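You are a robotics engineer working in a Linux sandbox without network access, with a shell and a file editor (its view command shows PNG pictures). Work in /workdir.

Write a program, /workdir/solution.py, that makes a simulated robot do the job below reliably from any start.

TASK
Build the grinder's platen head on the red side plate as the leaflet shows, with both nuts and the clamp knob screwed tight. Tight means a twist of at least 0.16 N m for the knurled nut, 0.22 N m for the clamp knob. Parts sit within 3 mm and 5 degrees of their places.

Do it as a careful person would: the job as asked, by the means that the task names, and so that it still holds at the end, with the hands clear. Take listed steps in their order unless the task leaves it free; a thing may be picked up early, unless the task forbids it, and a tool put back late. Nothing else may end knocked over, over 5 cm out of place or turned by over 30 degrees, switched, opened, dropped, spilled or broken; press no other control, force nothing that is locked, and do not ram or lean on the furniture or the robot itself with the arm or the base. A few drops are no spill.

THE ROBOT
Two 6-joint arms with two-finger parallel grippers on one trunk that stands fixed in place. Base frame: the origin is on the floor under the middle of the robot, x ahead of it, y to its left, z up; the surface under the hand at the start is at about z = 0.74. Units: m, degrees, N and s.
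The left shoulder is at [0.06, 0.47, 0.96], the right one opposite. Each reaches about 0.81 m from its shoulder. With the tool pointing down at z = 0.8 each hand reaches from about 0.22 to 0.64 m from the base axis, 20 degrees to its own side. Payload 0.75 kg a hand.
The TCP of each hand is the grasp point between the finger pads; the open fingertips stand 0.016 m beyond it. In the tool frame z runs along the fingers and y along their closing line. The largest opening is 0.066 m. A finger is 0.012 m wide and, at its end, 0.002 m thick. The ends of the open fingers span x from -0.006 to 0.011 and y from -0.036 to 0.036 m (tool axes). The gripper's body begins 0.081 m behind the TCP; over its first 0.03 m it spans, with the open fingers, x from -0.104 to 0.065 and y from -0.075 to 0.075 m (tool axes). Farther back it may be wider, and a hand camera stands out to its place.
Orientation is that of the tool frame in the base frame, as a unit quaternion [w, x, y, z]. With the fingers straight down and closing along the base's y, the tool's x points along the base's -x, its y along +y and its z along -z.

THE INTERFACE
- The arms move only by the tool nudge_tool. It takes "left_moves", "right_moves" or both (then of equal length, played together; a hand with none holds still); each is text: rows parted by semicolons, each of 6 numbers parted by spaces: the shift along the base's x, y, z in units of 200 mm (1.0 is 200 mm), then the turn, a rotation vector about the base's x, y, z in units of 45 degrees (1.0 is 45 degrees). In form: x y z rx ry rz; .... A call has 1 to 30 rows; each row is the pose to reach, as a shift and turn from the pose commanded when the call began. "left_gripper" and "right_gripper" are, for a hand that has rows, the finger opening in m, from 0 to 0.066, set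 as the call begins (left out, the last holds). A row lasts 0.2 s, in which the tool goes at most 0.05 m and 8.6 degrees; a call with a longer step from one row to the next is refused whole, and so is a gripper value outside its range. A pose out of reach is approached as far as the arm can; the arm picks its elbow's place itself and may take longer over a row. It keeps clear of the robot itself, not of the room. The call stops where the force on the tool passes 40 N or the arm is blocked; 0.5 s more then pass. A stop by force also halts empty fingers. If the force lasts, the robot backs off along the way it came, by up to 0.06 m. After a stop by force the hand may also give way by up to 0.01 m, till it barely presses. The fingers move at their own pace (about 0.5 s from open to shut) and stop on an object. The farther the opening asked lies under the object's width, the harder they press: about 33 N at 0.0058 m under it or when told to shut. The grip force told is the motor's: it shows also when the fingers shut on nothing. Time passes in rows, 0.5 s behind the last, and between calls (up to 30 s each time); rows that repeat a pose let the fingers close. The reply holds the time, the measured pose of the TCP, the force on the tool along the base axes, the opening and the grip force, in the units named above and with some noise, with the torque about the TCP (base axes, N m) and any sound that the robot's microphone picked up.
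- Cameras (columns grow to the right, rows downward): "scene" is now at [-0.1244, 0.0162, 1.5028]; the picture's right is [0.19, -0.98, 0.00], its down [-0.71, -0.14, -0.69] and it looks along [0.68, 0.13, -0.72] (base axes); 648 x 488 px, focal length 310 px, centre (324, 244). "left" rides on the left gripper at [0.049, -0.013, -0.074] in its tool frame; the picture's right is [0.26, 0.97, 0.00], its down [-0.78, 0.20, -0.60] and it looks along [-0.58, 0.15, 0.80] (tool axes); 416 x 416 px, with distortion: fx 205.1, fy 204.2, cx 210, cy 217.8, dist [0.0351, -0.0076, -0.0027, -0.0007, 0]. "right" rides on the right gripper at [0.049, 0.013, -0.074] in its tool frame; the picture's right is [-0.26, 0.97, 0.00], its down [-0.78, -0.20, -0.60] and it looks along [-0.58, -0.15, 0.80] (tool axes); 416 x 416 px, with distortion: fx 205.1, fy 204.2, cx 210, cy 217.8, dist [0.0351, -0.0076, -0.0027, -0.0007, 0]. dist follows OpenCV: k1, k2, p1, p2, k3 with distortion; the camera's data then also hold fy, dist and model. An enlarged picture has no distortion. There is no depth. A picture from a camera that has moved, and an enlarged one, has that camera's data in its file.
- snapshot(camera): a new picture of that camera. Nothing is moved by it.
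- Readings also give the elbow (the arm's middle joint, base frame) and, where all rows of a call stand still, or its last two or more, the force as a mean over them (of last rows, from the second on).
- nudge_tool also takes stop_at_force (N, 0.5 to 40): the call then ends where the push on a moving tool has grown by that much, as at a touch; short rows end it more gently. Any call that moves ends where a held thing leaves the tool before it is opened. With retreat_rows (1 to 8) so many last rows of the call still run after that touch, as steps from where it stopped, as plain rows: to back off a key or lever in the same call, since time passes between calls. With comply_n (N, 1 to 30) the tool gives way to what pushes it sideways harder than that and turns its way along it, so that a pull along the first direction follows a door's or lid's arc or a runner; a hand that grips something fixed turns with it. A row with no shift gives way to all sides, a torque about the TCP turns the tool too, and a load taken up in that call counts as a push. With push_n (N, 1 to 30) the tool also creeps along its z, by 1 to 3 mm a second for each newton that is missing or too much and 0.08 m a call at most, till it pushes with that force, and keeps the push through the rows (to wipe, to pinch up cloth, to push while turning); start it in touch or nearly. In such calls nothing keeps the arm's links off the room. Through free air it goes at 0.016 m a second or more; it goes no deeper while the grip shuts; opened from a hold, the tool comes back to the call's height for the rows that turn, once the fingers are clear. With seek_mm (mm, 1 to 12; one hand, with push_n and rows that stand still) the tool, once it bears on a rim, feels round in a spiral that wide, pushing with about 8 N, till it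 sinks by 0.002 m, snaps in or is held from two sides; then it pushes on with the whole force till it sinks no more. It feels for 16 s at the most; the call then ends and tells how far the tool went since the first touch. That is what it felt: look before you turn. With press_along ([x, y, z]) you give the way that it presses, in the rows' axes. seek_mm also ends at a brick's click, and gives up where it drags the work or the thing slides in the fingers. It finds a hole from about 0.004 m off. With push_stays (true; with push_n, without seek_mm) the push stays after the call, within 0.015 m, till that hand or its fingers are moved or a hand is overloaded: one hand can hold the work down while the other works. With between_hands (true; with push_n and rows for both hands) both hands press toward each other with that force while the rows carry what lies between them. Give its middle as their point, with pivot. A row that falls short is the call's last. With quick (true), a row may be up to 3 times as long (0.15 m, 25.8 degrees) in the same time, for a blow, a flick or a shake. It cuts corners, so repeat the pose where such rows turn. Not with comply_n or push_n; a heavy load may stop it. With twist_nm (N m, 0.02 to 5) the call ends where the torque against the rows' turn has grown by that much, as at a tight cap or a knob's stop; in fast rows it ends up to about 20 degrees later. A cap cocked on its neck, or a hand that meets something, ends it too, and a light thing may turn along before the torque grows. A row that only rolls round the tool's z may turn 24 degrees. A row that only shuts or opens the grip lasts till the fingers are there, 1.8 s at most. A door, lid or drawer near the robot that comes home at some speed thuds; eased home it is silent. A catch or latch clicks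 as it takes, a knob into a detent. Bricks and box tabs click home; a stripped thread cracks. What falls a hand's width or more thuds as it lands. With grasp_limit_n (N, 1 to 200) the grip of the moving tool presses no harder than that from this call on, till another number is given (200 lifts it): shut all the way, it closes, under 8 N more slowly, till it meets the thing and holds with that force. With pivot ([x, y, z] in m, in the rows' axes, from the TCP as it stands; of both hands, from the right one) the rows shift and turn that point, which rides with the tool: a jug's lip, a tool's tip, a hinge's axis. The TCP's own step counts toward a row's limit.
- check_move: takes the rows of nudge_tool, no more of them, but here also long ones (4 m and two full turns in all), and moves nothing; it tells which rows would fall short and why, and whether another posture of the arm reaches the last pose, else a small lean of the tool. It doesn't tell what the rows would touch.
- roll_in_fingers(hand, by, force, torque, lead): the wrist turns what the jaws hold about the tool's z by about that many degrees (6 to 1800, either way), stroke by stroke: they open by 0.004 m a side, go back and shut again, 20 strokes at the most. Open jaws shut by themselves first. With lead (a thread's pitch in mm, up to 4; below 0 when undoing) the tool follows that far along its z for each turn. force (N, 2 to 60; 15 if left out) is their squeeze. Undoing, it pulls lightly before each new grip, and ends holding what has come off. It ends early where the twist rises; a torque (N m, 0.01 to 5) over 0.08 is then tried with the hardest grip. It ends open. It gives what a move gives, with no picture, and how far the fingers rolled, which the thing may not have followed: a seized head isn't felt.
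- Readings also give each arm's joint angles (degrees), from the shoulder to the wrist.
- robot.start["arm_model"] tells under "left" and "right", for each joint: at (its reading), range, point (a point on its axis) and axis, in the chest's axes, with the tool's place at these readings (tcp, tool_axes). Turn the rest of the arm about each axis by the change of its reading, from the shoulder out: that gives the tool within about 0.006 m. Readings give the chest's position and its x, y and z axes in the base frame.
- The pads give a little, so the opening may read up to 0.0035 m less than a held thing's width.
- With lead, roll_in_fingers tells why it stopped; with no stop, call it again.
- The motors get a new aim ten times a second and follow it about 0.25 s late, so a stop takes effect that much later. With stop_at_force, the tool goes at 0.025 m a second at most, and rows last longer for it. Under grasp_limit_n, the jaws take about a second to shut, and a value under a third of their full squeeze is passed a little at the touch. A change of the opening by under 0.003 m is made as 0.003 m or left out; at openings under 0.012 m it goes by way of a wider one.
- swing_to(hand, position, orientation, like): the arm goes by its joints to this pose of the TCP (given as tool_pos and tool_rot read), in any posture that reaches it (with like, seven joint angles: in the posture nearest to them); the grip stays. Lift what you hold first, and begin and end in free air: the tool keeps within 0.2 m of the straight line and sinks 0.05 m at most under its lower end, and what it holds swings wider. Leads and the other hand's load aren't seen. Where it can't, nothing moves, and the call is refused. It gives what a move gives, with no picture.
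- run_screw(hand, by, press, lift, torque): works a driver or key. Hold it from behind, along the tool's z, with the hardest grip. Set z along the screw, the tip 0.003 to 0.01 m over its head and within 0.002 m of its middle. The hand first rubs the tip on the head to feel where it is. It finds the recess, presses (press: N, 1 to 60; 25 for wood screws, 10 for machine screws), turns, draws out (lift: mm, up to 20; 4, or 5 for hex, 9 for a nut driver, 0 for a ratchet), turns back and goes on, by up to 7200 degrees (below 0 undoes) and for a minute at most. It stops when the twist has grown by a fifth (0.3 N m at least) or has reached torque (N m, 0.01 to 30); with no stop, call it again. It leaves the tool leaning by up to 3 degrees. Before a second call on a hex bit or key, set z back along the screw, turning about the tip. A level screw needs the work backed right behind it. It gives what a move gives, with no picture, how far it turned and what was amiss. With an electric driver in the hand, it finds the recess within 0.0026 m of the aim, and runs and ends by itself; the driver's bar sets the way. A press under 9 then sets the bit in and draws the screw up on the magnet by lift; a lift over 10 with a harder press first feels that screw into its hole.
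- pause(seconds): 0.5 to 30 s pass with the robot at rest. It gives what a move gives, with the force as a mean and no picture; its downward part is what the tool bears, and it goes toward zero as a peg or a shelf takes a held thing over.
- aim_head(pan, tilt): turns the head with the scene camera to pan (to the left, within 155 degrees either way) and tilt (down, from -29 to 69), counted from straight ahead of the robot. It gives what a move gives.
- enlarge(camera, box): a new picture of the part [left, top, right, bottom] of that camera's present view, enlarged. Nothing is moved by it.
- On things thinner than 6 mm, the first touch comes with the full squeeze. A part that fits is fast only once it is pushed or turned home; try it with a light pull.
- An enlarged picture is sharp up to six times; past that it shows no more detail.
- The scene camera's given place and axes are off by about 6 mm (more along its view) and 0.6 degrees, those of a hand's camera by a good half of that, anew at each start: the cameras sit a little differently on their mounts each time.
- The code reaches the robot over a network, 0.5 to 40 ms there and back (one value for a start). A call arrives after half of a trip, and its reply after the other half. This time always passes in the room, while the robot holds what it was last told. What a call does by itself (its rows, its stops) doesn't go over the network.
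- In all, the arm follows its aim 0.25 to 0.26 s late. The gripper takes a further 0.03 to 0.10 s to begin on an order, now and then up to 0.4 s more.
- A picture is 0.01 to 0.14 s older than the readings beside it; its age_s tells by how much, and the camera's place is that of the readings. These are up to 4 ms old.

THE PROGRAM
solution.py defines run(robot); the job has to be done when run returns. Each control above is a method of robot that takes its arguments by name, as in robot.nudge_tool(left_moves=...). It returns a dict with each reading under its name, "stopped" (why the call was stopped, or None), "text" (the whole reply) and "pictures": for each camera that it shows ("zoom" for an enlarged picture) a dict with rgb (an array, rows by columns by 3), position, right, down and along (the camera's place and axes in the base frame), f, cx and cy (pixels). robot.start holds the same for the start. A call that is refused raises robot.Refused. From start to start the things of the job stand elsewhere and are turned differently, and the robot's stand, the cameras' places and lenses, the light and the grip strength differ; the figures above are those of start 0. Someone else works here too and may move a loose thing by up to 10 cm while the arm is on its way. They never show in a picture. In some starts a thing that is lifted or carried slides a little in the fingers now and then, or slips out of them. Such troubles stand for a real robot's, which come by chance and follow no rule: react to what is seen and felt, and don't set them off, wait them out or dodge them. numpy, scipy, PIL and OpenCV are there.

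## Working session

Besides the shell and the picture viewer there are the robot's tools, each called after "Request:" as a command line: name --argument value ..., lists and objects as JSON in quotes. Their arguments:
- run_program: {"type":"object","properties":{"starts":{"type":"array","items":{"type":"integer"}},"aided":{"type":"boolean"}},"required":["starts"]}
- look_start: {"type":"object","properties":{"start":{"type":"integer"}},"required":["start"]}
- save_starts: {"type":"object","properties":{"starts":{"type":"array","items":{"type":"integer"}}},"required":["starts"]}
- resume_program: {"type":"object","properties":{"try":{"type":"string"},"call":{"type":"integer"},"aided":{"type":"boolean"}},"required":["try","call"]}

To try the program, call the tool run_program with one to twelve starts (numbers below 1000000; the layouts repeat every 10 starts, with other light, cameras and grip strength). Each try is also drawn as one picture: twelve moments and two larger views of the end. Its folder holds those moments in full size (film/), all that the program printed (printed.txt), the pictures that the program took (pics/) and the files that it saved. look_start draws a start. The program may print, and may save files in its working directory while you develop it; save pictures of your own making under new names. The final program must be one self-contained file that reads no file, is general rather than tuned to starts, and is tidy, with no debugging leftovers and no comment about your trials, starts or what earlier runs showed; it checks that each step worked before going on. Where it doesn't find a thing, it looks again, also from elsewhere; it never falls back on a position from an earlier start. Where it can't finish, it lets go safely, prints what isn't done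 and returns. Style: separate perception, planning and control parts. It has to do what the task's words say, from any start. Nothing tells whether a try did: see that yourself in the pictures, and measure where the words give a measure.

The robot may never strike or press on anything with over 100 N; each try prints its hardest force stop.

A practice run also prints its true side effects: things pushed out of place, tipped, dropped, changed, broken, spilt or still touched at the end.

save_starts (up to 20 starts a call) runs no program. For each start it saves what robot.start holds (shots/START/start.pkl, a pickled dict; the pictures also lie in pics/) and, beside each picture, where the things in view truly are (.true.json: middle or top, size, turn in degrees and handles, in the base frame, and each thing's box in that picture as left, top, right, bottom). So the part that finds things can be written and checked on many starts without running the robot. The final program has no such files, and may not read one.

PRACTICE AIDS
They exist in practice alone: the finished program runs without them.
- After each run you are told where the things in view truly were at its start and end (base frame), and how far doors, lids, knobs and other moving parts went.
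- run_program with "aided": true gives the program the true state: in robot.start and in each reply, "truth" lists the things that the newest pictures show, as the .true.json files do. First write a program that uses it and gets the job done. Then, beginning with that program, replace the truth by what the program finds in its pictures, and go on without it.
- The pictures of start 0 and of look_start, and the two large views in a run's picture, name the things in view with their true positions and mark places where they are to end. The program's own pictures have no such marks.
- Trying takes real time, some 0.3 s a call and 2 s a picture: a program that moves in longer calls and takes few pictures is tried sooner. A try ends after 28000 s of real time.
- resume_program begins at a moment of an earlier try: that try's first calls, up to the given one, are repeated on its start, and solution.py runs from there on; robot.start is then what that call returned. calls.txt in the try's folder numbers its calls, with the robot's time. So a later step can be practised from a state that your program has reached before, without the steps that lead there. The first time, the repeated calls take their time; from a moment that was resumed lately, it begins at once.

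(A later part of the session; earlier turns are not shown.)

```bash
cd /workdir && cat src/40_perception.py
```

```text
# ======================================================================================
# Perception
# ======================================================================================

TABLE_GREY = 170

Samples = namedtuple("Samples", "points normals cues")
Fit = namedtuple("Fit", "pose quality count information")
Sighting = namedtuple("Sighting", "kind pose score view")


class View:
    """An undistorted picture, its camera's pose and the solids that may hide things in it."""

    def __init__(self, picture, gains=1.0):
        self.rgb = picture["rgb"]  #DBG
        self.image = cv2.GaussianBlur((picture["rgb"] * gains).astype(np.float32), (0, 0), 0.8)
        left, _, right = np.linalg.svd(
            np.column_stack([picture["right"], picture["down"], picture["along"]]))
        self.eye = frame(picture["position"], left @ right)
        self.focal = picture["f"]
        self.centre = np.array([picture["cx"], picture["cy"]]) - 0.5
        self.size = np.array(self.image.shape[1::-1])
        self.screens = []
        self.cache = {}

    def project(self, points):
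        """The pixels of points that are given in the camera's frame."""
        return points[..., :2] / np.maximum(points[..., 2:], MM) * self.focal + self.centre

    def pixels(self, points):
        return self.project(apply(inverse(self.eye), points))

    def shows(self, pixels, margin=3):
        return ((pixels > margin) & (pixels < self.size - 1 - margin)).all(-1)

    def on_level(self, pixels, height):
        """Where the rays through these pixels meet a level plane."""
        flat = (np.asarray(pixels, float) - self.centre) / self.focal
        rays = np.concatenate([flat, np.ones_like(flat[..., :1])], -1) @ self.eye[:3, :3].T
        return self.eye[:3, 3] + rays * (height - self.eye[2, 3]) / np.minimum(rays[..., 2:], -0.05)

    def colour(self, name, give=0.0):
        if (name, give) not in self.cache:
            self.cache[name, give] = colour_map(self.image, name, give)
        return self.cache[name, give]

    def blurred(self, blur):
        if blur not in self.cache:
            self.cache[blur] = cv2.GaussianBlur(self.image, (0, 0), blur)
        return self.cache[blur]


def sample(image, pixels):
    """The image's values at a 2-D array of pixels."""
    pixels = pixels.astype(np.float32)
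    return np.concatenate([cv2.remap(image, pixels[k:k + 30000], None, cv2.INTER_LINEAR,
                                     borderMode=cv2.BORDER_REPLICATE)
                           for k in range(0, len(pixels), 30000)])


def ramp(value, low, high):
    return np.clip((value - low) / (high - low), 0, 1)


def white_balance(view):
    """The gains of the three colours that make the table a fixed grey."""
    pixels = view.pixels(grid(np.arange(0.25, 0.8, 0.01), span(0.6, 0.01), (TABLE,)))
    colours = sample(view.image, pixels[view.shows(pixels)][None])[0]
    colours = colours[np.argsort(colours[:, 2])]
    return TABLE_GREY / colours[int(0.6 * len(colours)):int(0.85 * len(colours))].mean(0)


def colour_map(image, name, give):
    """How surely each pixel has the named colour, from 0 to 1; give allows for what metal mirrors."""
    red, green, blue = np.moveaxis(image, -1, 0)
    light, top = image.mean(-1) / TABLE_GREY, image.max(-1) + 10
    warmth = (red - blue) / top
    hue = (green - blue) / np.maximum(red - blue, 1)        # from 0 for red to 1 for yellow
    maps = {
        "red": lambda: ramp(warmth, 0.35, 0.6) * ramp(hue, 0.35, 0.26),
        "orange": lambda: ramp(warmth + give, 0.45, 0.6) * ramp(np.abs(hue - 0.4), 0.15, 0.08),
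        "brass": lambda: ramp(warmth, 0.45, 0.62) * ramp(hue + give, 0.48, 0.56),
        "blue": lambda: ramp(warmth, -0.2, -0.5),
        "black": lambda: ramp(light, 0.42, 0.28) * ramp(np.abs(warmth), 0.5, 0.35),
        "steel": lambda: ramp(np.abs(warmth) - give, 0.28, 0.17) * ramp(light + give / 2, 0.3, 0.45),
        "grey": lambda: ramp(np.abs(warmth), 0.25, 0.15) * ramp(light, 0.86, 0.72),
    }
    return maps[name]().astype(np.float32)


def hidden(eye, points, solids, margin):
    """Which points lie behind or inside one of the solids, each grown by the margin."""
    result = np.zeros(len(points), bool)
    for planes in solids:
        outside = planes[:, :3] @ eye + planes[:, 3] - margin
        nearing = -(points - eye) @ planes[:, :3].T
        crossing = outside / np.where(np.abs(nearing) < 1e-12, 1e-12, nearing)
        enter = np.where(nearing > -1e-12, crossing, 0).max(1)
        leave = np.where(nearing > -1e-12, 1, crossing).min(1)
        result |= np.maximum(enter, 0) < np.minimum(leave, 1)
    return result


def outline(view, points, spacing):
    """Evenly spaced points, with their normals, on the outline of points in the camera's frame."""
    points = points[points[:, 2] > 10 * MM]
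    if len(points) < 3:
        return np.zeros((0, 3)), np.zeros((0, 2))
    hull = cv2.convexHull(view.project(points).astype(np.float32), returnPoints=False)[:, 0]
    heads, tails = points[hull], points[np.roll(hull, -1)]
    sides = view.project(tails) - view.project(heads)
    lengths = np.linalg.norm(sides, axis=1)
    ends = np.r_[0, np.cumsum(lengths)]
    along = np.arange(spacing / 2, min(ends[-1], 2e4), spacing)
    k = np.searchsorted(ends, along) - 1
    share = ((along - ends[k]) / lengths[k])[:, None]
    share = share * heads[k, 2:] / (share * heads[k, 2:] + (1 - share) * tails[k, 2:])
    return heads[k] * (1 - share) + tails[k] * share, sides[k, ::-1] * [1, -1] / lengths[k, None]


def visible_edges(view, shape, pose, spacing=4):
    """The outline points of a shape, in its own frame, that the view should show."""
    seen = inverse(view.eye) @ pose
    parts = [outline(view, apply(seen, points), spacing) for points, _ in shape.features]
    cues = np.vstack([np.tile(cue, (len(part[0]), 1))
                      for part, (_, cue) in zip(parts, shape.features)])
    points, normals = (np.vstack(column) for column in zip(*parts))
    keep = view.shows(view.project(points))
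    points, normals, cues = apply(inverse(seen), points[keep]), normals[keep], cues[keep]
    keep = ~hidden(inverse(seen)[:3, 3], points, shape.solids, -0.4 * MM)
    keep &= ~hidden(view.eye[:3, 3], apply(pose, points), view.screens, 1 * MM)
    return Samples(points[keep], normals[keep], cues[keep])


def contrast(change, cues):
    """How well a colour change, taken outward over an edge, agrees with the expected one."""
    return np.where(cues.any(-1), -(change * cues).sum(-1), 0.8 * np.linalg.norm(change, axis=-1))


def edge_support(view, pixels, edges, blur):
    """For each row of pixels, how well the picture has the edges there, from 0 to 1."""
    image, step = view.blurred(blur), edges.normals * blur
    change = sample(image, pixels + step) - sample(image, pixels - step)
    strength = np.maximum(contrast(change, edges.cues), 0)
    return (strength / (strength + 16)).mean(-1)


def edge_offsets(view, pixels, edges, reach):
    """How far out along its normal each edge is found within reach, and how surely."""
    steps = np.arange(-reach - 1, reach + 1.01, 0.5)
    lines = pixels[:, None] + steps[:, None] * edges.normals[:, None]
    across = (edges.normals[:, ::-1] * [1, -1])[:, None]
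    profile = sum(sample(view.image, lines + k * across) for k in (-1.2, 0, 1.2)) / 3
    strength = contrast(profile[:, 2:] - profile[:, :-2], edges.cues[:, None])
    before, middle, after = strength[:, :-2], strength[:, 1:-1], strength[:, 2:]
    peaks = middle * ((middle >= before) & (middle > after))
    steps = steps[2:-2]
    best = np.argmax(peaks * np.exp(-0.5 * (steps / (0.7 * reach)) ** 2), 1)
    at = np.arange(len(best)), best
    bend = np.minimum(before[at] - 2 * middle[at] + after[at], -1e-6)
    offsets = steps[best] + np.clip(0.25 * (before[at] - after[at]) / bend, -0.5, 0.5)
    return offsets, ramp(peaks[at], 2, 10)


def refine(views, shape, pose, spread, reaches, prior=None):
    """Fits a shape's pose to the edges in the views.

    The spread tells how far it may shift and turn, in base axes, from the prior pose.
    """
    prior = pose if prior is None else prior
    stiffness = 1 / np.maximum(spread, 1e-7) ** 2
    stray = shape.rough * views[0].focal / np.linalg.norm(pose[:3, 3] - views[0].eye[:3, 3])
    for reach in np.add(reaches, stray):
        rows = []
        for view in views:
            edges = visible_edges(view, shape, pose)
            if len(edges.points) < 4:
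                continue
            points = apply(pose, edges.points)
            pixels = view.pixels(points)
            pull = np.stack([((view.pixels(points + nudge) - pixels) * edges.normals).sum(1) / 1e-6
                             for nudge in np.eye(3) * 1e-6], 1)
            rows.append((np.c_[pull, np.cross(points - pose[:3, 3], pull)],
                         *edge_offsets(view, pixels, edges, reach)))
        if not rows:
            return Fit(pose, 0.0, 0, np.zeros((6, 6)))
        slopes, offsets, sureness = (np.concatenate(column) for column in zip(*rows))
        drift, step = difference(pose, prior), np.zeros(6)
        for _ in range(6):
            weights = sureness / (1 + ((offsets - slopes @ step) / (0.3 * reach)) ** 2) / 4
            information = slopes.T @ (slopes * weights[:, None])
            step = np.linalg.solve(information + np.diag(stiffness),
                                   slopes.T @ (weights * offsets) - stiffness * drift)
        pose = displaced(pose, step)
    agreeing = (np.abs(offsets - slopes @ step) < 1.2 + stray) & (sureness > 0.2)
    return Fit(pose, agreeing.mean(), agreeing.sum(), information)


def sweep(view, shape, pose, moves, blur):
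    """The best edge support after one of these small shifts and turns, and the pose that has it."""
    edges = visible_edges(view, shape, pose, 6)
    if len(edges.points) < 4:
        return 0.0, pose
    edges = Samples(*(column[::len(column) // 150 + 1] for column in edges))
    arms = edges.points @ pose[:3, :3].T
    turns = Rotation.from_rotvec(moves[:, 3:]).as_matrix()
    points = arms @ turns.transpose(0, 2, 1) + (pose[:3, 3] + moves[:, :3])[:, None]
    support = edge_support(view, view.pixels(points), edges, blur)
    return support.max(), displaced(pose, moves[support.argmax()])


def shifts(xs=(0,), ys=(0,), zs=(0,), yaws=(0,)):
    return grid(xs, ys, zs, (0,), (0,), yaws)


def freedom(level, vertical, tilt=0.0, yaw=0.0):
    return np.array([level, level, vertical, tilt, tilt, yaw])


def colour_match(view, kind, pose, places):
    """How well a part, turned as in pose, would explain the colours at each of these places."""
    colours = view.colour(kind.colour)
    inner, outer = (view.pixels(places[:, None] + points @ pose[:3, :3].T)
                    for points in (kind.coloured, kind.plain))
    match = sample(colours, inner).mean(1) - sample(colours, outer).mean(1)
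    return match * view.shows(inner).all(1)


def spot_plate(view):
    """The rough place of the red plate: the largest red patch."""
    count, _, stats, middles = cv2.connectedComponentsWithStats(
        (view.colour("red") > 0.6).astype(np.uint8))
    for k in 1 + np.argsort(-stats[1:count, cv2.CC_STAT_AREA])[:3]:
        place = view.on_level(middles[k], PLATE_TOP)
        distance = np.linalg.norm(place - view.eye[:3, 3])
        if 0.006 < stats[k, cv2.CC_STAT_AREA] * (distance / view.focal) ** 2 < 0.04:
            yield place


def fit_plate(view, place):
    """The plate's pose in a close view from the scene camera, given its rough place."""
    fits = []
    for yaw in span(40 * DEG, 20 * DEG):
        pose = frame(place) @ turn(2, yaw) @ frame((-20 * MM, 0, 0))
        moves = shifts(span(18 * MM, 3 * MM), span(12 * MM, 3 * MM), yaws=span(9 * DEG, 3 * DEG))
        _, pose = sweep(view, Shape(PLATE.features[:1]), pose, moves, 3)
        fits.append(refine([view], PLATE, pose, freedom(20 * MM, 8 * MM, 0.6 * DEG, 0.1),
                           (10, 8, 6, 4, 3, 2)))
    return max(fits, key=lambda fit: fit.quality)


def colour_peaks(view, kind, level, count):
    """The poses on a level where the colours suit a part best."""
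    corners = view.on_level(grid((0, view.size[0]), (0, view.size[1])), level)
    low = np.maximum(corners.min(0), (0.2, -0.65, 0))
    high = np.minimum(corners.max(0), (0.85, 0.65, 1))
    step = 4 * MM if kind is PLATEN else 1.5 * MM
    places = grid(np.arange(low[0], high[0], step), np.arange(low[1], high[1], step), (level,))
    places = places[view.shows(view.pixels(places), -40)]
    if not len(places):
        return
    turns = [turn(2, yaw) for yaw in (span(72 * DEG, 8 * DEG) if kind is PLATEN else (0,))]
    matches = np.array([colour_match(view, kind, pose, places) for pose in turns])
    for _ in range(count):
        k, best = np.unravel_index(matches.argmax(), matches.shape)
        if matches[k, best] < 0.15:
            return
        yield frame(places[best]) @ turns[k], matches[k, best]
        matches[:, apart(places, places[best]) < kind.radius + 6 * MM] = 0


def fit_fingertips(view, opening):
    """The fingertips' true pose in a view whose camera is given in the frame of the tips."""
    shape, near = fingertip_shape(opening), span(9 * MM, 1.5 * MM)
    _, start = sweep(view, shape, np.eye(4), shifts(near, near, near), 3)
    return refine([view], shape, start, freedom(5 * MM, 5 * MM), (8, 5, 3, 2))


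def fit_fixture(views, shape, pose, slack):
    """The apparent pose of the plate and what is on it, seen by a camera off by about slack."""
    view, start = views[0], pose
    blur = 1.0
    if slack > 3 * MM:
        near = span(slack, slack / 9)
        blur = max(1.5, 0.07 * slack * view.focal / np.linalg.norm(pose[:3, 3] - view.eye[:3, 3]))
        _, start = sweep(view, shape, pose, shifts(near, near, span(slack / 2, slack / 4),
                                                   span(3 * slack, 1.5 * slack)), blur)
    spread = freedom(slack, slack, 2 * slack, 2 * slack)
    reaches = (3 * blur + 3, 2 * blur + 3, blur + 3, 3, 2, 2)
    return refine(views, shape, start, spread, reaches, pose)


def tint(view, kind, pose):
    """Whether a part in this pose would have its colour, from 0 to 1."""
    pixels = view.pixels(np.array([apply(pose @ end, kind.coloured) for end in kind.ends]))
    strict, lenient = (ramp(sample(view.colour(kind.any_side, give), pixels).mean(1).max(), 0.1, 0.5)
                       for give in (0.0, 0.2))
    return max(strict, 0.8 * lenient)


def fit_part(view, kind, pose, moves, spread):
    """The sighting of a part that is near the given pose, after about one of these moves."""
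    size = np.linalg.norm(pose[:3, 3] - view.eye[:3, 3]) / view.focal
    blur = round(max(np.abs(moves[:, :2]).max() / size / 20, 1.2), 1)
    _, start = sweep(view, kind.shape, pose, moves, blur)
    fit = refine([view], kind.shape, start, spread, (2 * blur + 3, 2 * blur + 2, blur + 2, 2.5, 2))
    score = fit.quality * tint(view, kind, fit.pose) * ramp(fit.count, 5, 15)
    return Sighting(kind, fit.pose if kind is PLATEN else unspun(fit.pose, pose), score, view)


def nearby(kind, slack):
    """The moves of a part that is up to slack off sideways."""
    near = span(slack, max(slack / 12, 0.5 * MM))
    return shifts(near, near, yaws=span(12 * DEG, 3 * DEG) if kind is PLATEN else (0,))


def fit_close(view, kind, guesses, slack, spread):
    """The sighting of a part in a close view, where it is up to slack beside one of the guesses."""
    sightings = []
    for guess in guesses:
        sightings.append(fit_part(view, kind, guess, nearby(kind, slack), spread))
        if sightings[-1].score > 0.85:
            break
    return max(sightings, key=by_score)


def fit_on_pin(view, kind, seat, reach):
    """The sighting of a part that may be anywhere on its pin, up to reach above its seat."""
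    near = span(2 * MM, 1 * MM)
    return max((fit_part(view, kind, raised(seat, height), shifts(near, near, span(4 * MM, 1 * MM)),
                         freedom(2 * MM, 4 * MM, 3 * DEG, 1 * DEG))
                for height in np.arange(0, reach + 4 * MM, 7 * MM)), key=by_score)


def sight_parts(view, kind, count):
    """Sightings of parts that stand as they are laid out: on their pegs or on the table."""
    level = PEG_SEAT if any(kind in kinds for kinds in BOARDS) else TABLE
    for pose, match in colour_peaks(view, kind, level, count):
        sighting = fit_part(view, kind, pose, nearby(kind, 4 * MM), freedom(4 * MM, 1 * MM, 0, 6 * DEG))
        yield sighting._replace(score=match * sighting.score)


def overlap(a, b):
    """Whether two sightings claim the same pixels."""
    for one, other in ((a, b), (b, a)):
        probes = apply(one.pose, one.kind.coloured)
        solids = other.kind.shape.at(other.pose).solids
        if hidden(one.view.eye[:3, 3], probes, solids, 0).mean() > 0.6:
            return True
    return False


def find_parts(views):
    """The most convincing sightings, no more of a kind than there are."""
    sightings = [sighting for kind, count in STOCK.items() for view in views
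                 for sighting in sight_parts(view, kind, 2 * count + 3)]
    found = []
    for sighting in sorted(sightings, key=by_score, reverse=True):
        room = STOCK[sighting.kind] - sum(other.kind is sighting.kind for other in found)
        if room and sighting.score > 0.4 and not any(overlap(sighting, other) for other in found):
            found.append(sighting)
    return found


def busy_spots(view, kind, around, reach):
    """Level places within reach where a part's colour and unexplained edges come together."""
    step = min(kind.radius, 36 * MM) / 6
    axis = span(reach, step)
    places = around + grid(axis, axis, (0,))
    pixels = view.pixels(places)
    free = view.shows(pixels)
    free[free] = ~hidden(view.eye[:3, 3], places[free], view.screens, 3 * MM)
    blur = round(max(step * view.focal / np.linalg.norm(around - view.eye[:3, 3]) / 4, 0.5), 1)
    slopes = np.gradient(view.blurred(blur), axis=(0, 1))
    edges = ramp(blur * np.sqrt((slopes[0] ** 2 + slopes[1] ** 2).sum(-1)), 2, 12).astype(np.float32)
    colour, detail = (cv2.GaussianBlur(sample(image, pixels.reshape(len(axis), -1, 2))
                                       * free.reshape(len(axis), -1), (0, 0), 3.5).ravel()
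                      for image in (view.colour(kind.any_side), edges))
    interest = colour * detail
    while interest.max() > 0.004:
        best = interest.argmax()
        yield places[best]
        interest[apart(places, places[best]) < 7 * step] = 0


def postures(kind):
    """The turns in which a dropped part may come to rest."""
    if kind is PLATEN:
        return [turn(2, yaw) for yaw in np.arange(0, 360, 10) * DEG]
    return [turn(2, 2 * np.pi * k / count) @ turn(1, tilt * DEG)
            for tilt, count in ((0, 1), (22, 7), (45, 13), (68, 17), (85, 29)) for k in range(count)]


def plausibility(view, kind, pose):
    """From 0 to 1: is a part in this pose in view, and clear of the table and of other things?"""
    skin = apply(pose, kind.skin[::3])
    shown = view.shows(view.pixels(skin)) & ~hidden(view.eye[:3, 3], skin, view.screens, -1 * MM)
    depth = max(-(skin @ planes[:, :3].T + planes[:, 3]).max(1).min() for planes in view.screens + FURNITURE)
    return ramp(shown.mean(), 0.2, 0.7) * ramp(depth, 12 * MM, 5 * MM)


def refit_stray(view, kind, pose, slack):
    """Sightings of a part near this pose. One that may as well stand upright is taken to do so."""
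    guesses = [(pose, 8 * DEG, 0.88)] * (kind is not PLATEN)
    if lean(pose) < 25 * DEG:
        guesses.append((frame(apply(pose, kind.middle)) @ turn(2, heading(pose)) @ frame(-kind.middle), 0, 1))
    sightings = []
    for guess, tilt, prior in guesses:
        seen = fit_part(view, kind, guess, nearby(kind, slack), freedom(5 * MM, 5 * MM, tilt, 8 * DEG))
        sightings.append(seen._replace(score=prior * seen.score * plausibility(view, kind, seen.pose)))
    return max(sightings, key=by_score)


def fit_stray(view, kind, place, levels):
    """Sightings, in different postures, of a part that shows at about this place."""
    step, pixel, centring = min(kind.radius, 40 * MM) / 8, view.pixels(place), frame(-kind.middle)
    shape, lean_by = kind.shape.at(centring), (0,) if kind is PLATEN else span(8 * DEG, 8 * DEG)
    blur = round(max(0.7 * step * view.focal / np.linalg.norm(place - view.eye[:3, 3]), 1.2), 1)

    def best_of(poses, moves, count, unlike):
        swept = [sweep(view, shape, pose, moves, blur) for pose in poses]
        rated = [(support * tint(view, kind, pose @ centring) * plausibility(view, kind, pose @ centring), pose)
                 for support, pose in swept]
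        chosen, axis = [], 0 if kind is PLATEN else 2
        for _, pose in sorted(rated, key=first, reverse=True):
            if all(pose[:3, axis] @ other[:3, axis] < np.cos(unlike) for other in chosen):
                chosen.append(pose)
        return chosen[:count]

    poses = [frame(view.on_level(pixel, level - apply(posture @ centring, kind.skin)[:, 2].min())) @ posture
             for level in levels for posture in postures(kind)]
    poses = best_of(poses, shifts(span(8 * step, step), span(8 * step, step)), 14, 2 * DEG)
    near = span(step, step)
    poses = best_of(poses, grid(near, near, span(8 * MM, 4 * MM), lean_by, lean_by, span(8 * DEG, 4 * DEG)),
                    6, 12 * DEG)
    return [refit_stray(view, kind, pose @ centring, 3 * step) for pose in poses]


def sight_strays(view, kind, bench, around, reach, count):
    """Sightings of a part in any posture, on the table, a board, the plate or an axle; the best first."""
    sightings = []
    for levels, there, wider in (((TABLE, TABLE + 13 * MM), None, 0), ((PLATE_TOP,), bench.over_plate, 20 * MM),
                                 ((PLATE_TOP + 66 * MM, PLATE_TOP + 75 * MM), bench.over_axle, 20 * MM)):
        spots = busy_spots(view, kind, np.r_[around[:2], np.mean(levels) + 10 * MM], reach + wider)
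        for place in islice(filter(there, islice(spots, 30)) if there else spots, count):
            sightings += [seen for seen in fit_stray(view, kind, place, levels) if not bench.knows(kind, seen.pose)]
    return sorted(sightings, key=by_score, reverse=True)


def agreed(sightings, views):
    """The posture of a part that suits two views best, as it is fitted in the last of them."""
    pairs = [[refit_stray(view, sighting.kind, sighting.pose, 8 * MM) for view in views] for sighting in sightings]
    return max((second._replace(score=(one.score + second.score) / 2
                                * ramp(abs(one.pose[:3, 2] @ second.pose[:3, 2]), np.cos(35 * DEG), np.cos(12 * DEG)))
                for one, second in pairs), key=by_score)


def distinct(sightings, last):
    """The fair sightings at separate places; the best, and those near the last known place, first."""
    def middle(sighting):
        return apply(sighting.pose, sighting.kind.middle)

    chosen = []
    for sighting in sorted(sightings, key=lambda each: 0.6 * apart(middle(each), last) - each.score):
        if sighting.score > 0.45 and all(apart(middle(sighting), middle(other)) > 25 * MM for other in chosen):
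            chosen.append(sighting)
    return chosen


def bare_table(view, places):
    """For each place, the radius within which the table is bare."""
    radii = np.arange(0, 101, 5)
    discs = places[:, None] + lathe([(radius, 0) for radius in radii], sides=32)
    shades = np.log(sample(view.image, view.pixels(discs)) + 6)
    shades -= np.median(shades.reshape(-1, 3), axis=0)
    bare = (np.abs(shades.mean(-1)) < 0.3) & (np.ptp(shades, axis=-1) < 0.16)
    rings = bare.reshape(len(places), len(radii), 32).sum(-1) >= 31
    return np.cumprod(rings, axis=1).sum(1) * 5 * MM - 5 * MM
```

```bash
cd /workdir && cat src/50_planning.py; python3 build.py && python3 lint.py | cut -c1-200
```

```text
# ======================================================================================
# Planning
# ======================================================================================

WIDEST = 0.066
HOVER = 16 * MM
SEATED = 2.8 * MM               # how far the rim of a seated part may seem to stand proud
CRUISE = TABLE + 105 * MM       # above every loose part
LOW_CRUISE = TABLE + 25 * MM    # a heavy part is not lifted higher than it has to be
LONGEST_STROKE = 150 * DEG
HOPELESS = 1000                 # the cost of a plan that would run into something
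LEAFLET = 0.72                  # the hands stay nearer than the stand at the back

# The pitch of a thread, how far a part runs down it and the twist that makes the part tight.
Thread = namedtuple("Thread", "pitch travel torque")
THREADS = {NUT: Thread(1.5 * MM, 9 * MM, 0.16), KNOB: Thread(1.25 * MM, 7.5 * MM, 0.22)}

# How high above a part's underside the fingertips hold it.
HOLDS = {SPACER: 3.5 * MM, BEARING: 4.3 * MM, SLEEVE: 20 * MM, BLACK_WHEEL: 26 * MM,
         BLUE_WHEEL: 26 * MM, WASHER: 0, NUT: 2.5 * MM, KNOB: 63 * MM, PLATEN: 42 * MM}

# A goal for a part: its pose there, how far above that it starts onto its pin, and its thread.
# A spot on the table has no pin.
Seat = namedtuple("Seat", "pose entry thread")

# How a hand carries a part: the part's poses at both ends; the hand's pose in the part's frame
# as the fingers shut and as they hold it; their opening; the angle of one stroke of screwing.
Carry = namedtuple("Carry", "cost side source goal approach grasp opening stroke")


def assembly_steps(plate):
    """The leaflet's steps in their order, as (kind, where, seat)."""
    def seat(kind, where, height, pin):
        return Seat(plate @ frame(where + UP * height), pin - height, THREADS.get(kind))

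    wheels = {"left": BLACK_WHEEL, "right": BLUE_WHEEL}
    steps = []
    for kind, height in ((SPACER, 0), (BEARING, 12), (SLEEVE, 22), (None, 16),
                         (BEARING, 58), (WASHER, 68), (NUT, 73.5)):
        for side, axle in AXLES.items():
            part = kind or wheels[side]
            steps.append((part, "on the %s axle" % side, seat(part, axle, height * MM, AXLE_TOP)))
    return steps + [(PLATEN, "on its pins", seat(PLATEN, STUD, 0, STUD_TOP)),
                    (KNOB, "on the stud", seat(KNOB, STUD, PLATEN_FOOT, STUD_TOP))]


def proud(kind, pose, seat):
    """How far a part's rim stands above where it should, if the part is on the seat's pin."""
    if apart(pose[:3, 3], seat.pose[:3, 3]) > 5.5 * MM or lean(pose) > 15 * DEG:
        return None
    return pose[2, 3] - seat.pose[2, 3] + min(kind.radius, 16 * MM) * np.sin(lean(pose))


def gate(kind, seat):
    """The height above its seat at which a part has to be in line; a wheel's is that of its bearing."""
    return 6 * MM if kind in (BLACK_WHEEL, BLUE_WHEEL) else seat.entry


def grip_width(kind):
    return 6 * MM if kind is PLATEN else 2 * kind.radius


def hand_pose(position, azimuth, tilt):
    """Fingers down, the camera looking toward the azimuth, the tips leaning that way by tilt."""
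    return frame(position) @ turn(2, azimuth) @ turn(1, np.pi - tilt)


def bearing_to(calibration, place):
    """The azimuth of a place as seen from an arm's shoulder."""
    x, y, _ = place - calibration.kinematics.shoulder
    return np.arctan2(y, x)


def clearances(points, solids, margins=0.0):
    """How far the points, less their margins, stay beside or above each solid."""
    return np.array([((points @ planes[:, :3].T + planes[:, 3])[:, planes[:, 2] > -0.5].max(1) - margins).min()
                     for planes in solids])


def ring_grasp(kind, tilt):
    """The hand's pose, in a round part's frame, with the fingers at this angle to its axis."""
    if abs(tilt) > 60 * DEG:
        return hand_pose(kind.middle + (np.sign(tilt) * min(kind.radius - 4 * MM, 8 * MM), 0, 0), 0, tilt)
    pad, most = min((kind.height - HOLDS[kind]) / 2, 6 * MM), kind.radius - 5.5 * MM
    return hand_pose((np.clip(pad * np.tan(tilt), -most, most), 0, HOLDS[kind] + 4 * MM * abs(np.sin(tilt))),
                     0, tilt)


class Planner:
    """Finds the least awkward way for one arm to carry one part to a seat."""

    def __init__(self, side, calibration, bench, thing):
        self.side, self.calibration, self.thing, self.misses = side, calibration, thing, bench.misses
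        self.obstacles = bench.obstacles(thing)
        self.opening = min(max(grip_width(thing.kind) + 14 * MM, 32 * MM), WIDEST)
        self.points = hand_points(self.opening)
        self.margins = np.minimum(3 * MM - 0.12 * self.points[:, 2], 10 * MM)
        self.takes = {}

    def cost(self, pose, rise, ease):
        """How awkward a hand pose is, with the way up from it; ease is the reserve to aim at."""
        if pose[2, 2] > -np.cos(57 * DEG) or abs(pose[2, 1]) > 0.5:
            return np.inf
        spare = min(reserve(self.calibration.joints(raised(pose, height))) for height in (0, rise))
        if spare < 4 * DEG:
            return np.inf
        body = apply(pose, self.points)
        cuts = -clearances(body, self.obstacles, self.margins)
        crowding = (np.maximum(cuts, 0) / (2 * MM)) ** 2 + (np.maximum(cuts - 5 * MM, 0) / (0.3 * MM)) ** 2
        overhang = max(body[:, 0].max() - max(pose[0, 3] + 0.04, 0.62), 0)
        return crowding.sum() + (max(ease - spare, 0) / (6 * DEG)) ** 2 + (overhang / 0.025) ** 2

    def take_cost(self, pose):
        again = sum(12 * np.exp(-np.sum((difference(pose, miss) / np.repeat([20 * MM, 25 * DEG], 3)) ** 2))
                    for miss in self.misses)
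        return again + self.cost(pose, self.thing.skin[:, 2].max() - pose[2, 3] + 2 * HOVER, 22 * DEG)

    def put_cost(self, pose, seat):
        return self.cost(pose, seat.entry + HOVER, (36 if seat.entry else 22) * DEG)

    def turn_cost(self, pose):
        """The cost of fingers that do not close level, or not across the arm's line."""
        aside = np.angle(complex(pose[1, 1], -pose[0, 1]) / np.exp(1j * bearing_to(self.calibration, pose[:3, 3])))
        return (aside / (60 * DEG)) ** 2 + (pose[2, 1] / 0.1) ** 2

    def best_source(self, tilt):
        """The cost and the frame in which a round part is best taken."""
        if tilt not in self.takes:
            grasp = ring_grasp(self.thing.kind, tilt)
            poses = [self.thing.pose @ end @ turn(2, roll)
                     for end in self.thing.kind.ends for roll in np.arange(0, 360, 10) * DEG]
            self.takes[tilt] = min(((self.take_cost(pose @ grasp) + self.turn_cost(pose @ grasp), pose)
                                    for pose in poses), key=first)
        return self.takes[tilt]

    def best_goal(self, grasp, seat):
        """The cost, the pose and the stroke for a round part at its seat."""
        centre = frame(apply(seat.pose, self.thing.kind.middle))
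        bearing = bearing_to(self.calibration, centre[:3, 3])
        asides = span((120 if seat.entry else 180) * DEG, 10 * DEG)
        poses = [centre @ turn(2, bearing + aside) @ inverse(centre) @ seat.pose for aside in asides]
        costs = np.array([self.put_cost(pose @ grasp, seat) + self.turn_cost(pose @ grasp) for pose in poses])
        if lean(seat.pose) > 45 * DEG:      # with a top toward the shoulder, it can be stood up next
            costs += 30 * (1 - np.cos(len(self.thing.kind.ends) * (asides - np.pi)))
        counts = range(4, int(round(LONGEST_STROKE / (10 * DEG))) + 1) if seat.thread else (0,)
        cost, last, count = min((costs[k - count:k + 1].max() + (count and (20 / count) ** 2), k, count)
                                for count in counts for k in range(count, len(costs)))
        return cost, poses[last], count * 10 * DEG

    def ring_plans(self, seat):
        tilts, best = (0, 8, 15, 22, 29, 36, -10), np.inf
        if lean(seat.pose) > 45 * DEG:
            tilts = (90, -90, 70, -70, 110, -110)
        elif self.thing.leaning:
            tilts = (0, 12, -12, 24, -24, 36, -36, 45, -45, 54, -54)
        for tilt in np.array(tilts) * DEG:
            grasp = ring_grasp(self.thing.kind, tilt)
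            slant = ((np.pi - lean(seat.pose @ grasp)) / (10 * DEG)) ** 2
            take, source = self.best_source(tilt) if slant < best else (np.inf, None)
            if take + slant < best:
                put, goal, stroke = self.best_goal(grasp, seat)
                best = min(best, take + put + slant)
                yield Carry(take + put + slant, self.side, source, goal, grasp, grasp, self.opening, stroke)

    def platen_plans(self, seat):
        """The fingers pinch the platen's face; to reach farther, they may tip it as they shut."""
        pinch, source = np.array([PLATEN_FACE, 0, HOLDS[PLATEN]]), self.thing.pose
        for azimuth, tilt in grid((90, -90), (-10, 0, 10, 20, 30, 40, 48)) * DEG:
            grasp = hand_pose(pinch, azimuth, tilt)
            put = self.put_cost(seat.pose @ grasp, seat) + (tilt / (15 * DEG)) ** 2
            for tip in np.array([0, 7, 14, 21, 28]) * DEG:
                approach = frame(pinch) @ turn(1, -tip) @ frame(-pinch) @ grasp
                cost = put + self.take_cost(source @ approach) + (tip / (5 * DEG)) ** 2
                yield Carry(cost, self.side, source, seat.pose, approach, grasp, self.opening, 0.0)

    def plan(self, seat):
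        plans = self.platen_plans if self.thing.kind is PLATEN else self.ring_plans
        return min(plans(seat), key=first, default=Carry(np.inf, *[None] * 7))


def staging_seats(bench, thing):
    """Bare spots on the table to stand a part on; either hand gets at the first of them."""
    kind, spots = thing.kind, bench.free_spots
    room = spots[:, 2] - kind.radius
    for other in bench.having("loose"):
        if other is not thing:
            room = np.minimum(room, apart(spots[:, None], other.skin).min(1) - kind.radius)
    crowding = (np.maximum(50 * MM - room, 0) / (10 * MM)) ** 2
    reach = np.hypot(spots[:, 0] - 0.06, np.abs(spots[:, 1]) + 0.47)
    strays = [np.maximum(reach - 0.53, 0) / 0.02]
    strays += [apart(spots, (0.38, y)) / 0.05 for y in (-0.33, -0.15, 0.15, 0.33)]
    return [Seat(frame((*spots[np.argmin(crowding + stray ** 2), :2], TABLE)), 0.0, None) for stray in strays]


def lying(kind, seat):
    """The seat of a round part that lies on its side on a spot."""
    return seat._replace(pose=raised(seat.pose, kind.radius) @ turn(1, 90 * DEG) @ frame(-kind.middle))


def carries(calibrations, bench, thing, seats):
    """The better arm's carry of a part to each of these seats."""
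    planners = [Planner(side, calibration, bench, thing) for side, calibration in calibrations.items()]
    return [min((planner.plan(seat) for planner in planners), key=first) for seat in seats]


def choose_carry(calibrations, bench, things, seat):
    """Which of these parts goes next, how and where to.

    An upright part goes to the seat, or to a spot where the other hand can take it over.
    One that is not upright is stood up on a spot, or first laid there the right way round.
    """
    options = []
    for thing in things:
        spots = staging_seats(bench, thing)
        goals, stops, delay = [seat], spots[:1], 25
        if thing.leaning and proud(thing.kind, thing.pose, seat) is None:
            goals, stops, delay = spots, [lying(thing.kind, spot) for spot in spots], 70
        options += [(carry.cost, thing, carry, goal)
                    for carry, goal in zip(carries(calibrations, bench, thing, goals), goals)]
        if min(map(first, options)) < delay:
            continue
        rest = replace(bench, things=[other for other in bench.things if other is not thing], misses=[])
        for carry, stop in zip(carries(calibrations, bench, thing, stops), stops):
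            if carry.cost + delay < min(map(first, options)):
                onward = min(carries(calibrations, rest, Thing(thing.kind, carry.goal), goals), key=first)
                options.append((carry.cost + delay + min(onward.cost, HOPELESS / 2), thing, carry, stop))
    cost, thing, carry, goal = min(options, key=first)
    if cost > HOPELESS:
        raise Trouble("no hand gets at the %s" % thing.kind.name)
    return thing, carry, goal


def vantage(calibration, obstacles, target, distance, earlier):
    """The cost and the pose of a hand that points at a target and sees it, unlike earlier eyes."""
    options, points = [(np.inf, None)], hand_points(WIDEST)
    probes = target + block((-10, 10), (-10, 10), (5,))
    seen_from = [(eye - target) / np.linalg.norm(eye - target) for eye in earlier]
    for aside, tilt, back in grid(span(120, 30), (-10, 5, 20, 35, 50), (0, 40, 100)) * (DEG, DEG, MM):
        pose = hand_pose(target, bearing_to(calibration, target) + aside, tilt) @ frame(-(distance + back) * UP)
        spare = reserve(calibration.joints(pose))
        body = apply(pose, points)
        if spare > 6 * DEG and body[:, 0].max() < LEAFLET and clearances(body, obstacles).min() > 15 * MM:
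            eye = (pose @ inverse(calibration.tips_in_camera))[:3, 3]
            ray = (eye - target) / np.linalg.norm(eye - target)
            cost = (20 * hidden(eye, probes, obstacles, 0).mean() + ((tilt - 15 * DEG) / (25 * DEG)) ** 2
                    + (aside / (80 * DEG)) ** 2 + (max(20 * DEG - spare, 0) / (8 * DEG)) ** 2 + back / (20 * MM)
                    + sum(8 * np.exp(8 * (ray @ other - 1)) for other in seen_from))
            options.append((cost, pose))
    return min(options, key=first)


def within_reach(calibration, pose):
    """The pose, drawn toward the shoulder as far as is needed."""
    angle = bearing_to(calibration, pose[:3, 3])
    inward = frame(-4 * MM * np.array([np.cos(angle), np.sin(angle), 0]))
    for _ in range(40):
        if reserve(calibration.joints(pose)) > 3 * DEG:
            break
        pose = inward @ pose
    return pose


def route(calibration, obstacles, points, start, goal, cruise):
    """Hand poses that lead up from the start, over everything in the way and down to the goal."""
    def climb(pose, top):
        heights = np.linspace(0, top - pose[2, 3], int((top - pose[2, 3]) / (15 * MM)) + 2)
        return [pose] + [within_reach(calibration, raised(pose, height)) for height in heights[1:]]

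    begin, end = calibration.joints(start), calibration.joints(goal)
    count = int(max(np.linalg.norm(goal[:3, 3] - start[:3, 3]) / 0.03,
                    np.abs(end - begin).max() / (6 * DEG))) + 1
    arc = [calibration.tips(begin + (end - begin) * k / count) for k in range(count + 1)]
    hang = max(pose[2, 3] - apply(pose, points)[:, 2].min() for pose in arc)
    for floor in np.arange(cruise + hang, 1.08, 10 * MM):
        heights = np.maximum(np.linspace(start[2, 3], goal[2, 3], count + 1), floor)
        way = [within_reach(calibration, raised(pose, height - pose[2, 3]))
               for pose, height in zip(arc, heights)]
        steps = [pose for a, b in zip(way, way[1:]) for pose in between(a, b, 12 * MM, 6 * DEG)]
        if all(clearances(apply(pose, points), obstacles).min() > 12 * MM for pose in steps):
            break
    return climb(start, heights[0])[1:] + way + climb(goal, heights[-1])[::-1]
unused globals ['restore']
unused methods [] unused attrs []
foreign attrs ['BORDER_REPLICATE', 'CC_STAT_AREA', 'GaussianBlur', 'INTER_LINEAR', 'LINE_AA', 'SCATTER', 'SPREAD', 'T', '_replace', 'abs', 'add', 'aim_head', 'all', 'angle', 'any', 'append', 'approach
long lines [(2122, 126), (2123, 143), (2129, 155), (2143, 131), (2148, 241), (2167, 148), (2168, 142), (2180, 136)]
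```

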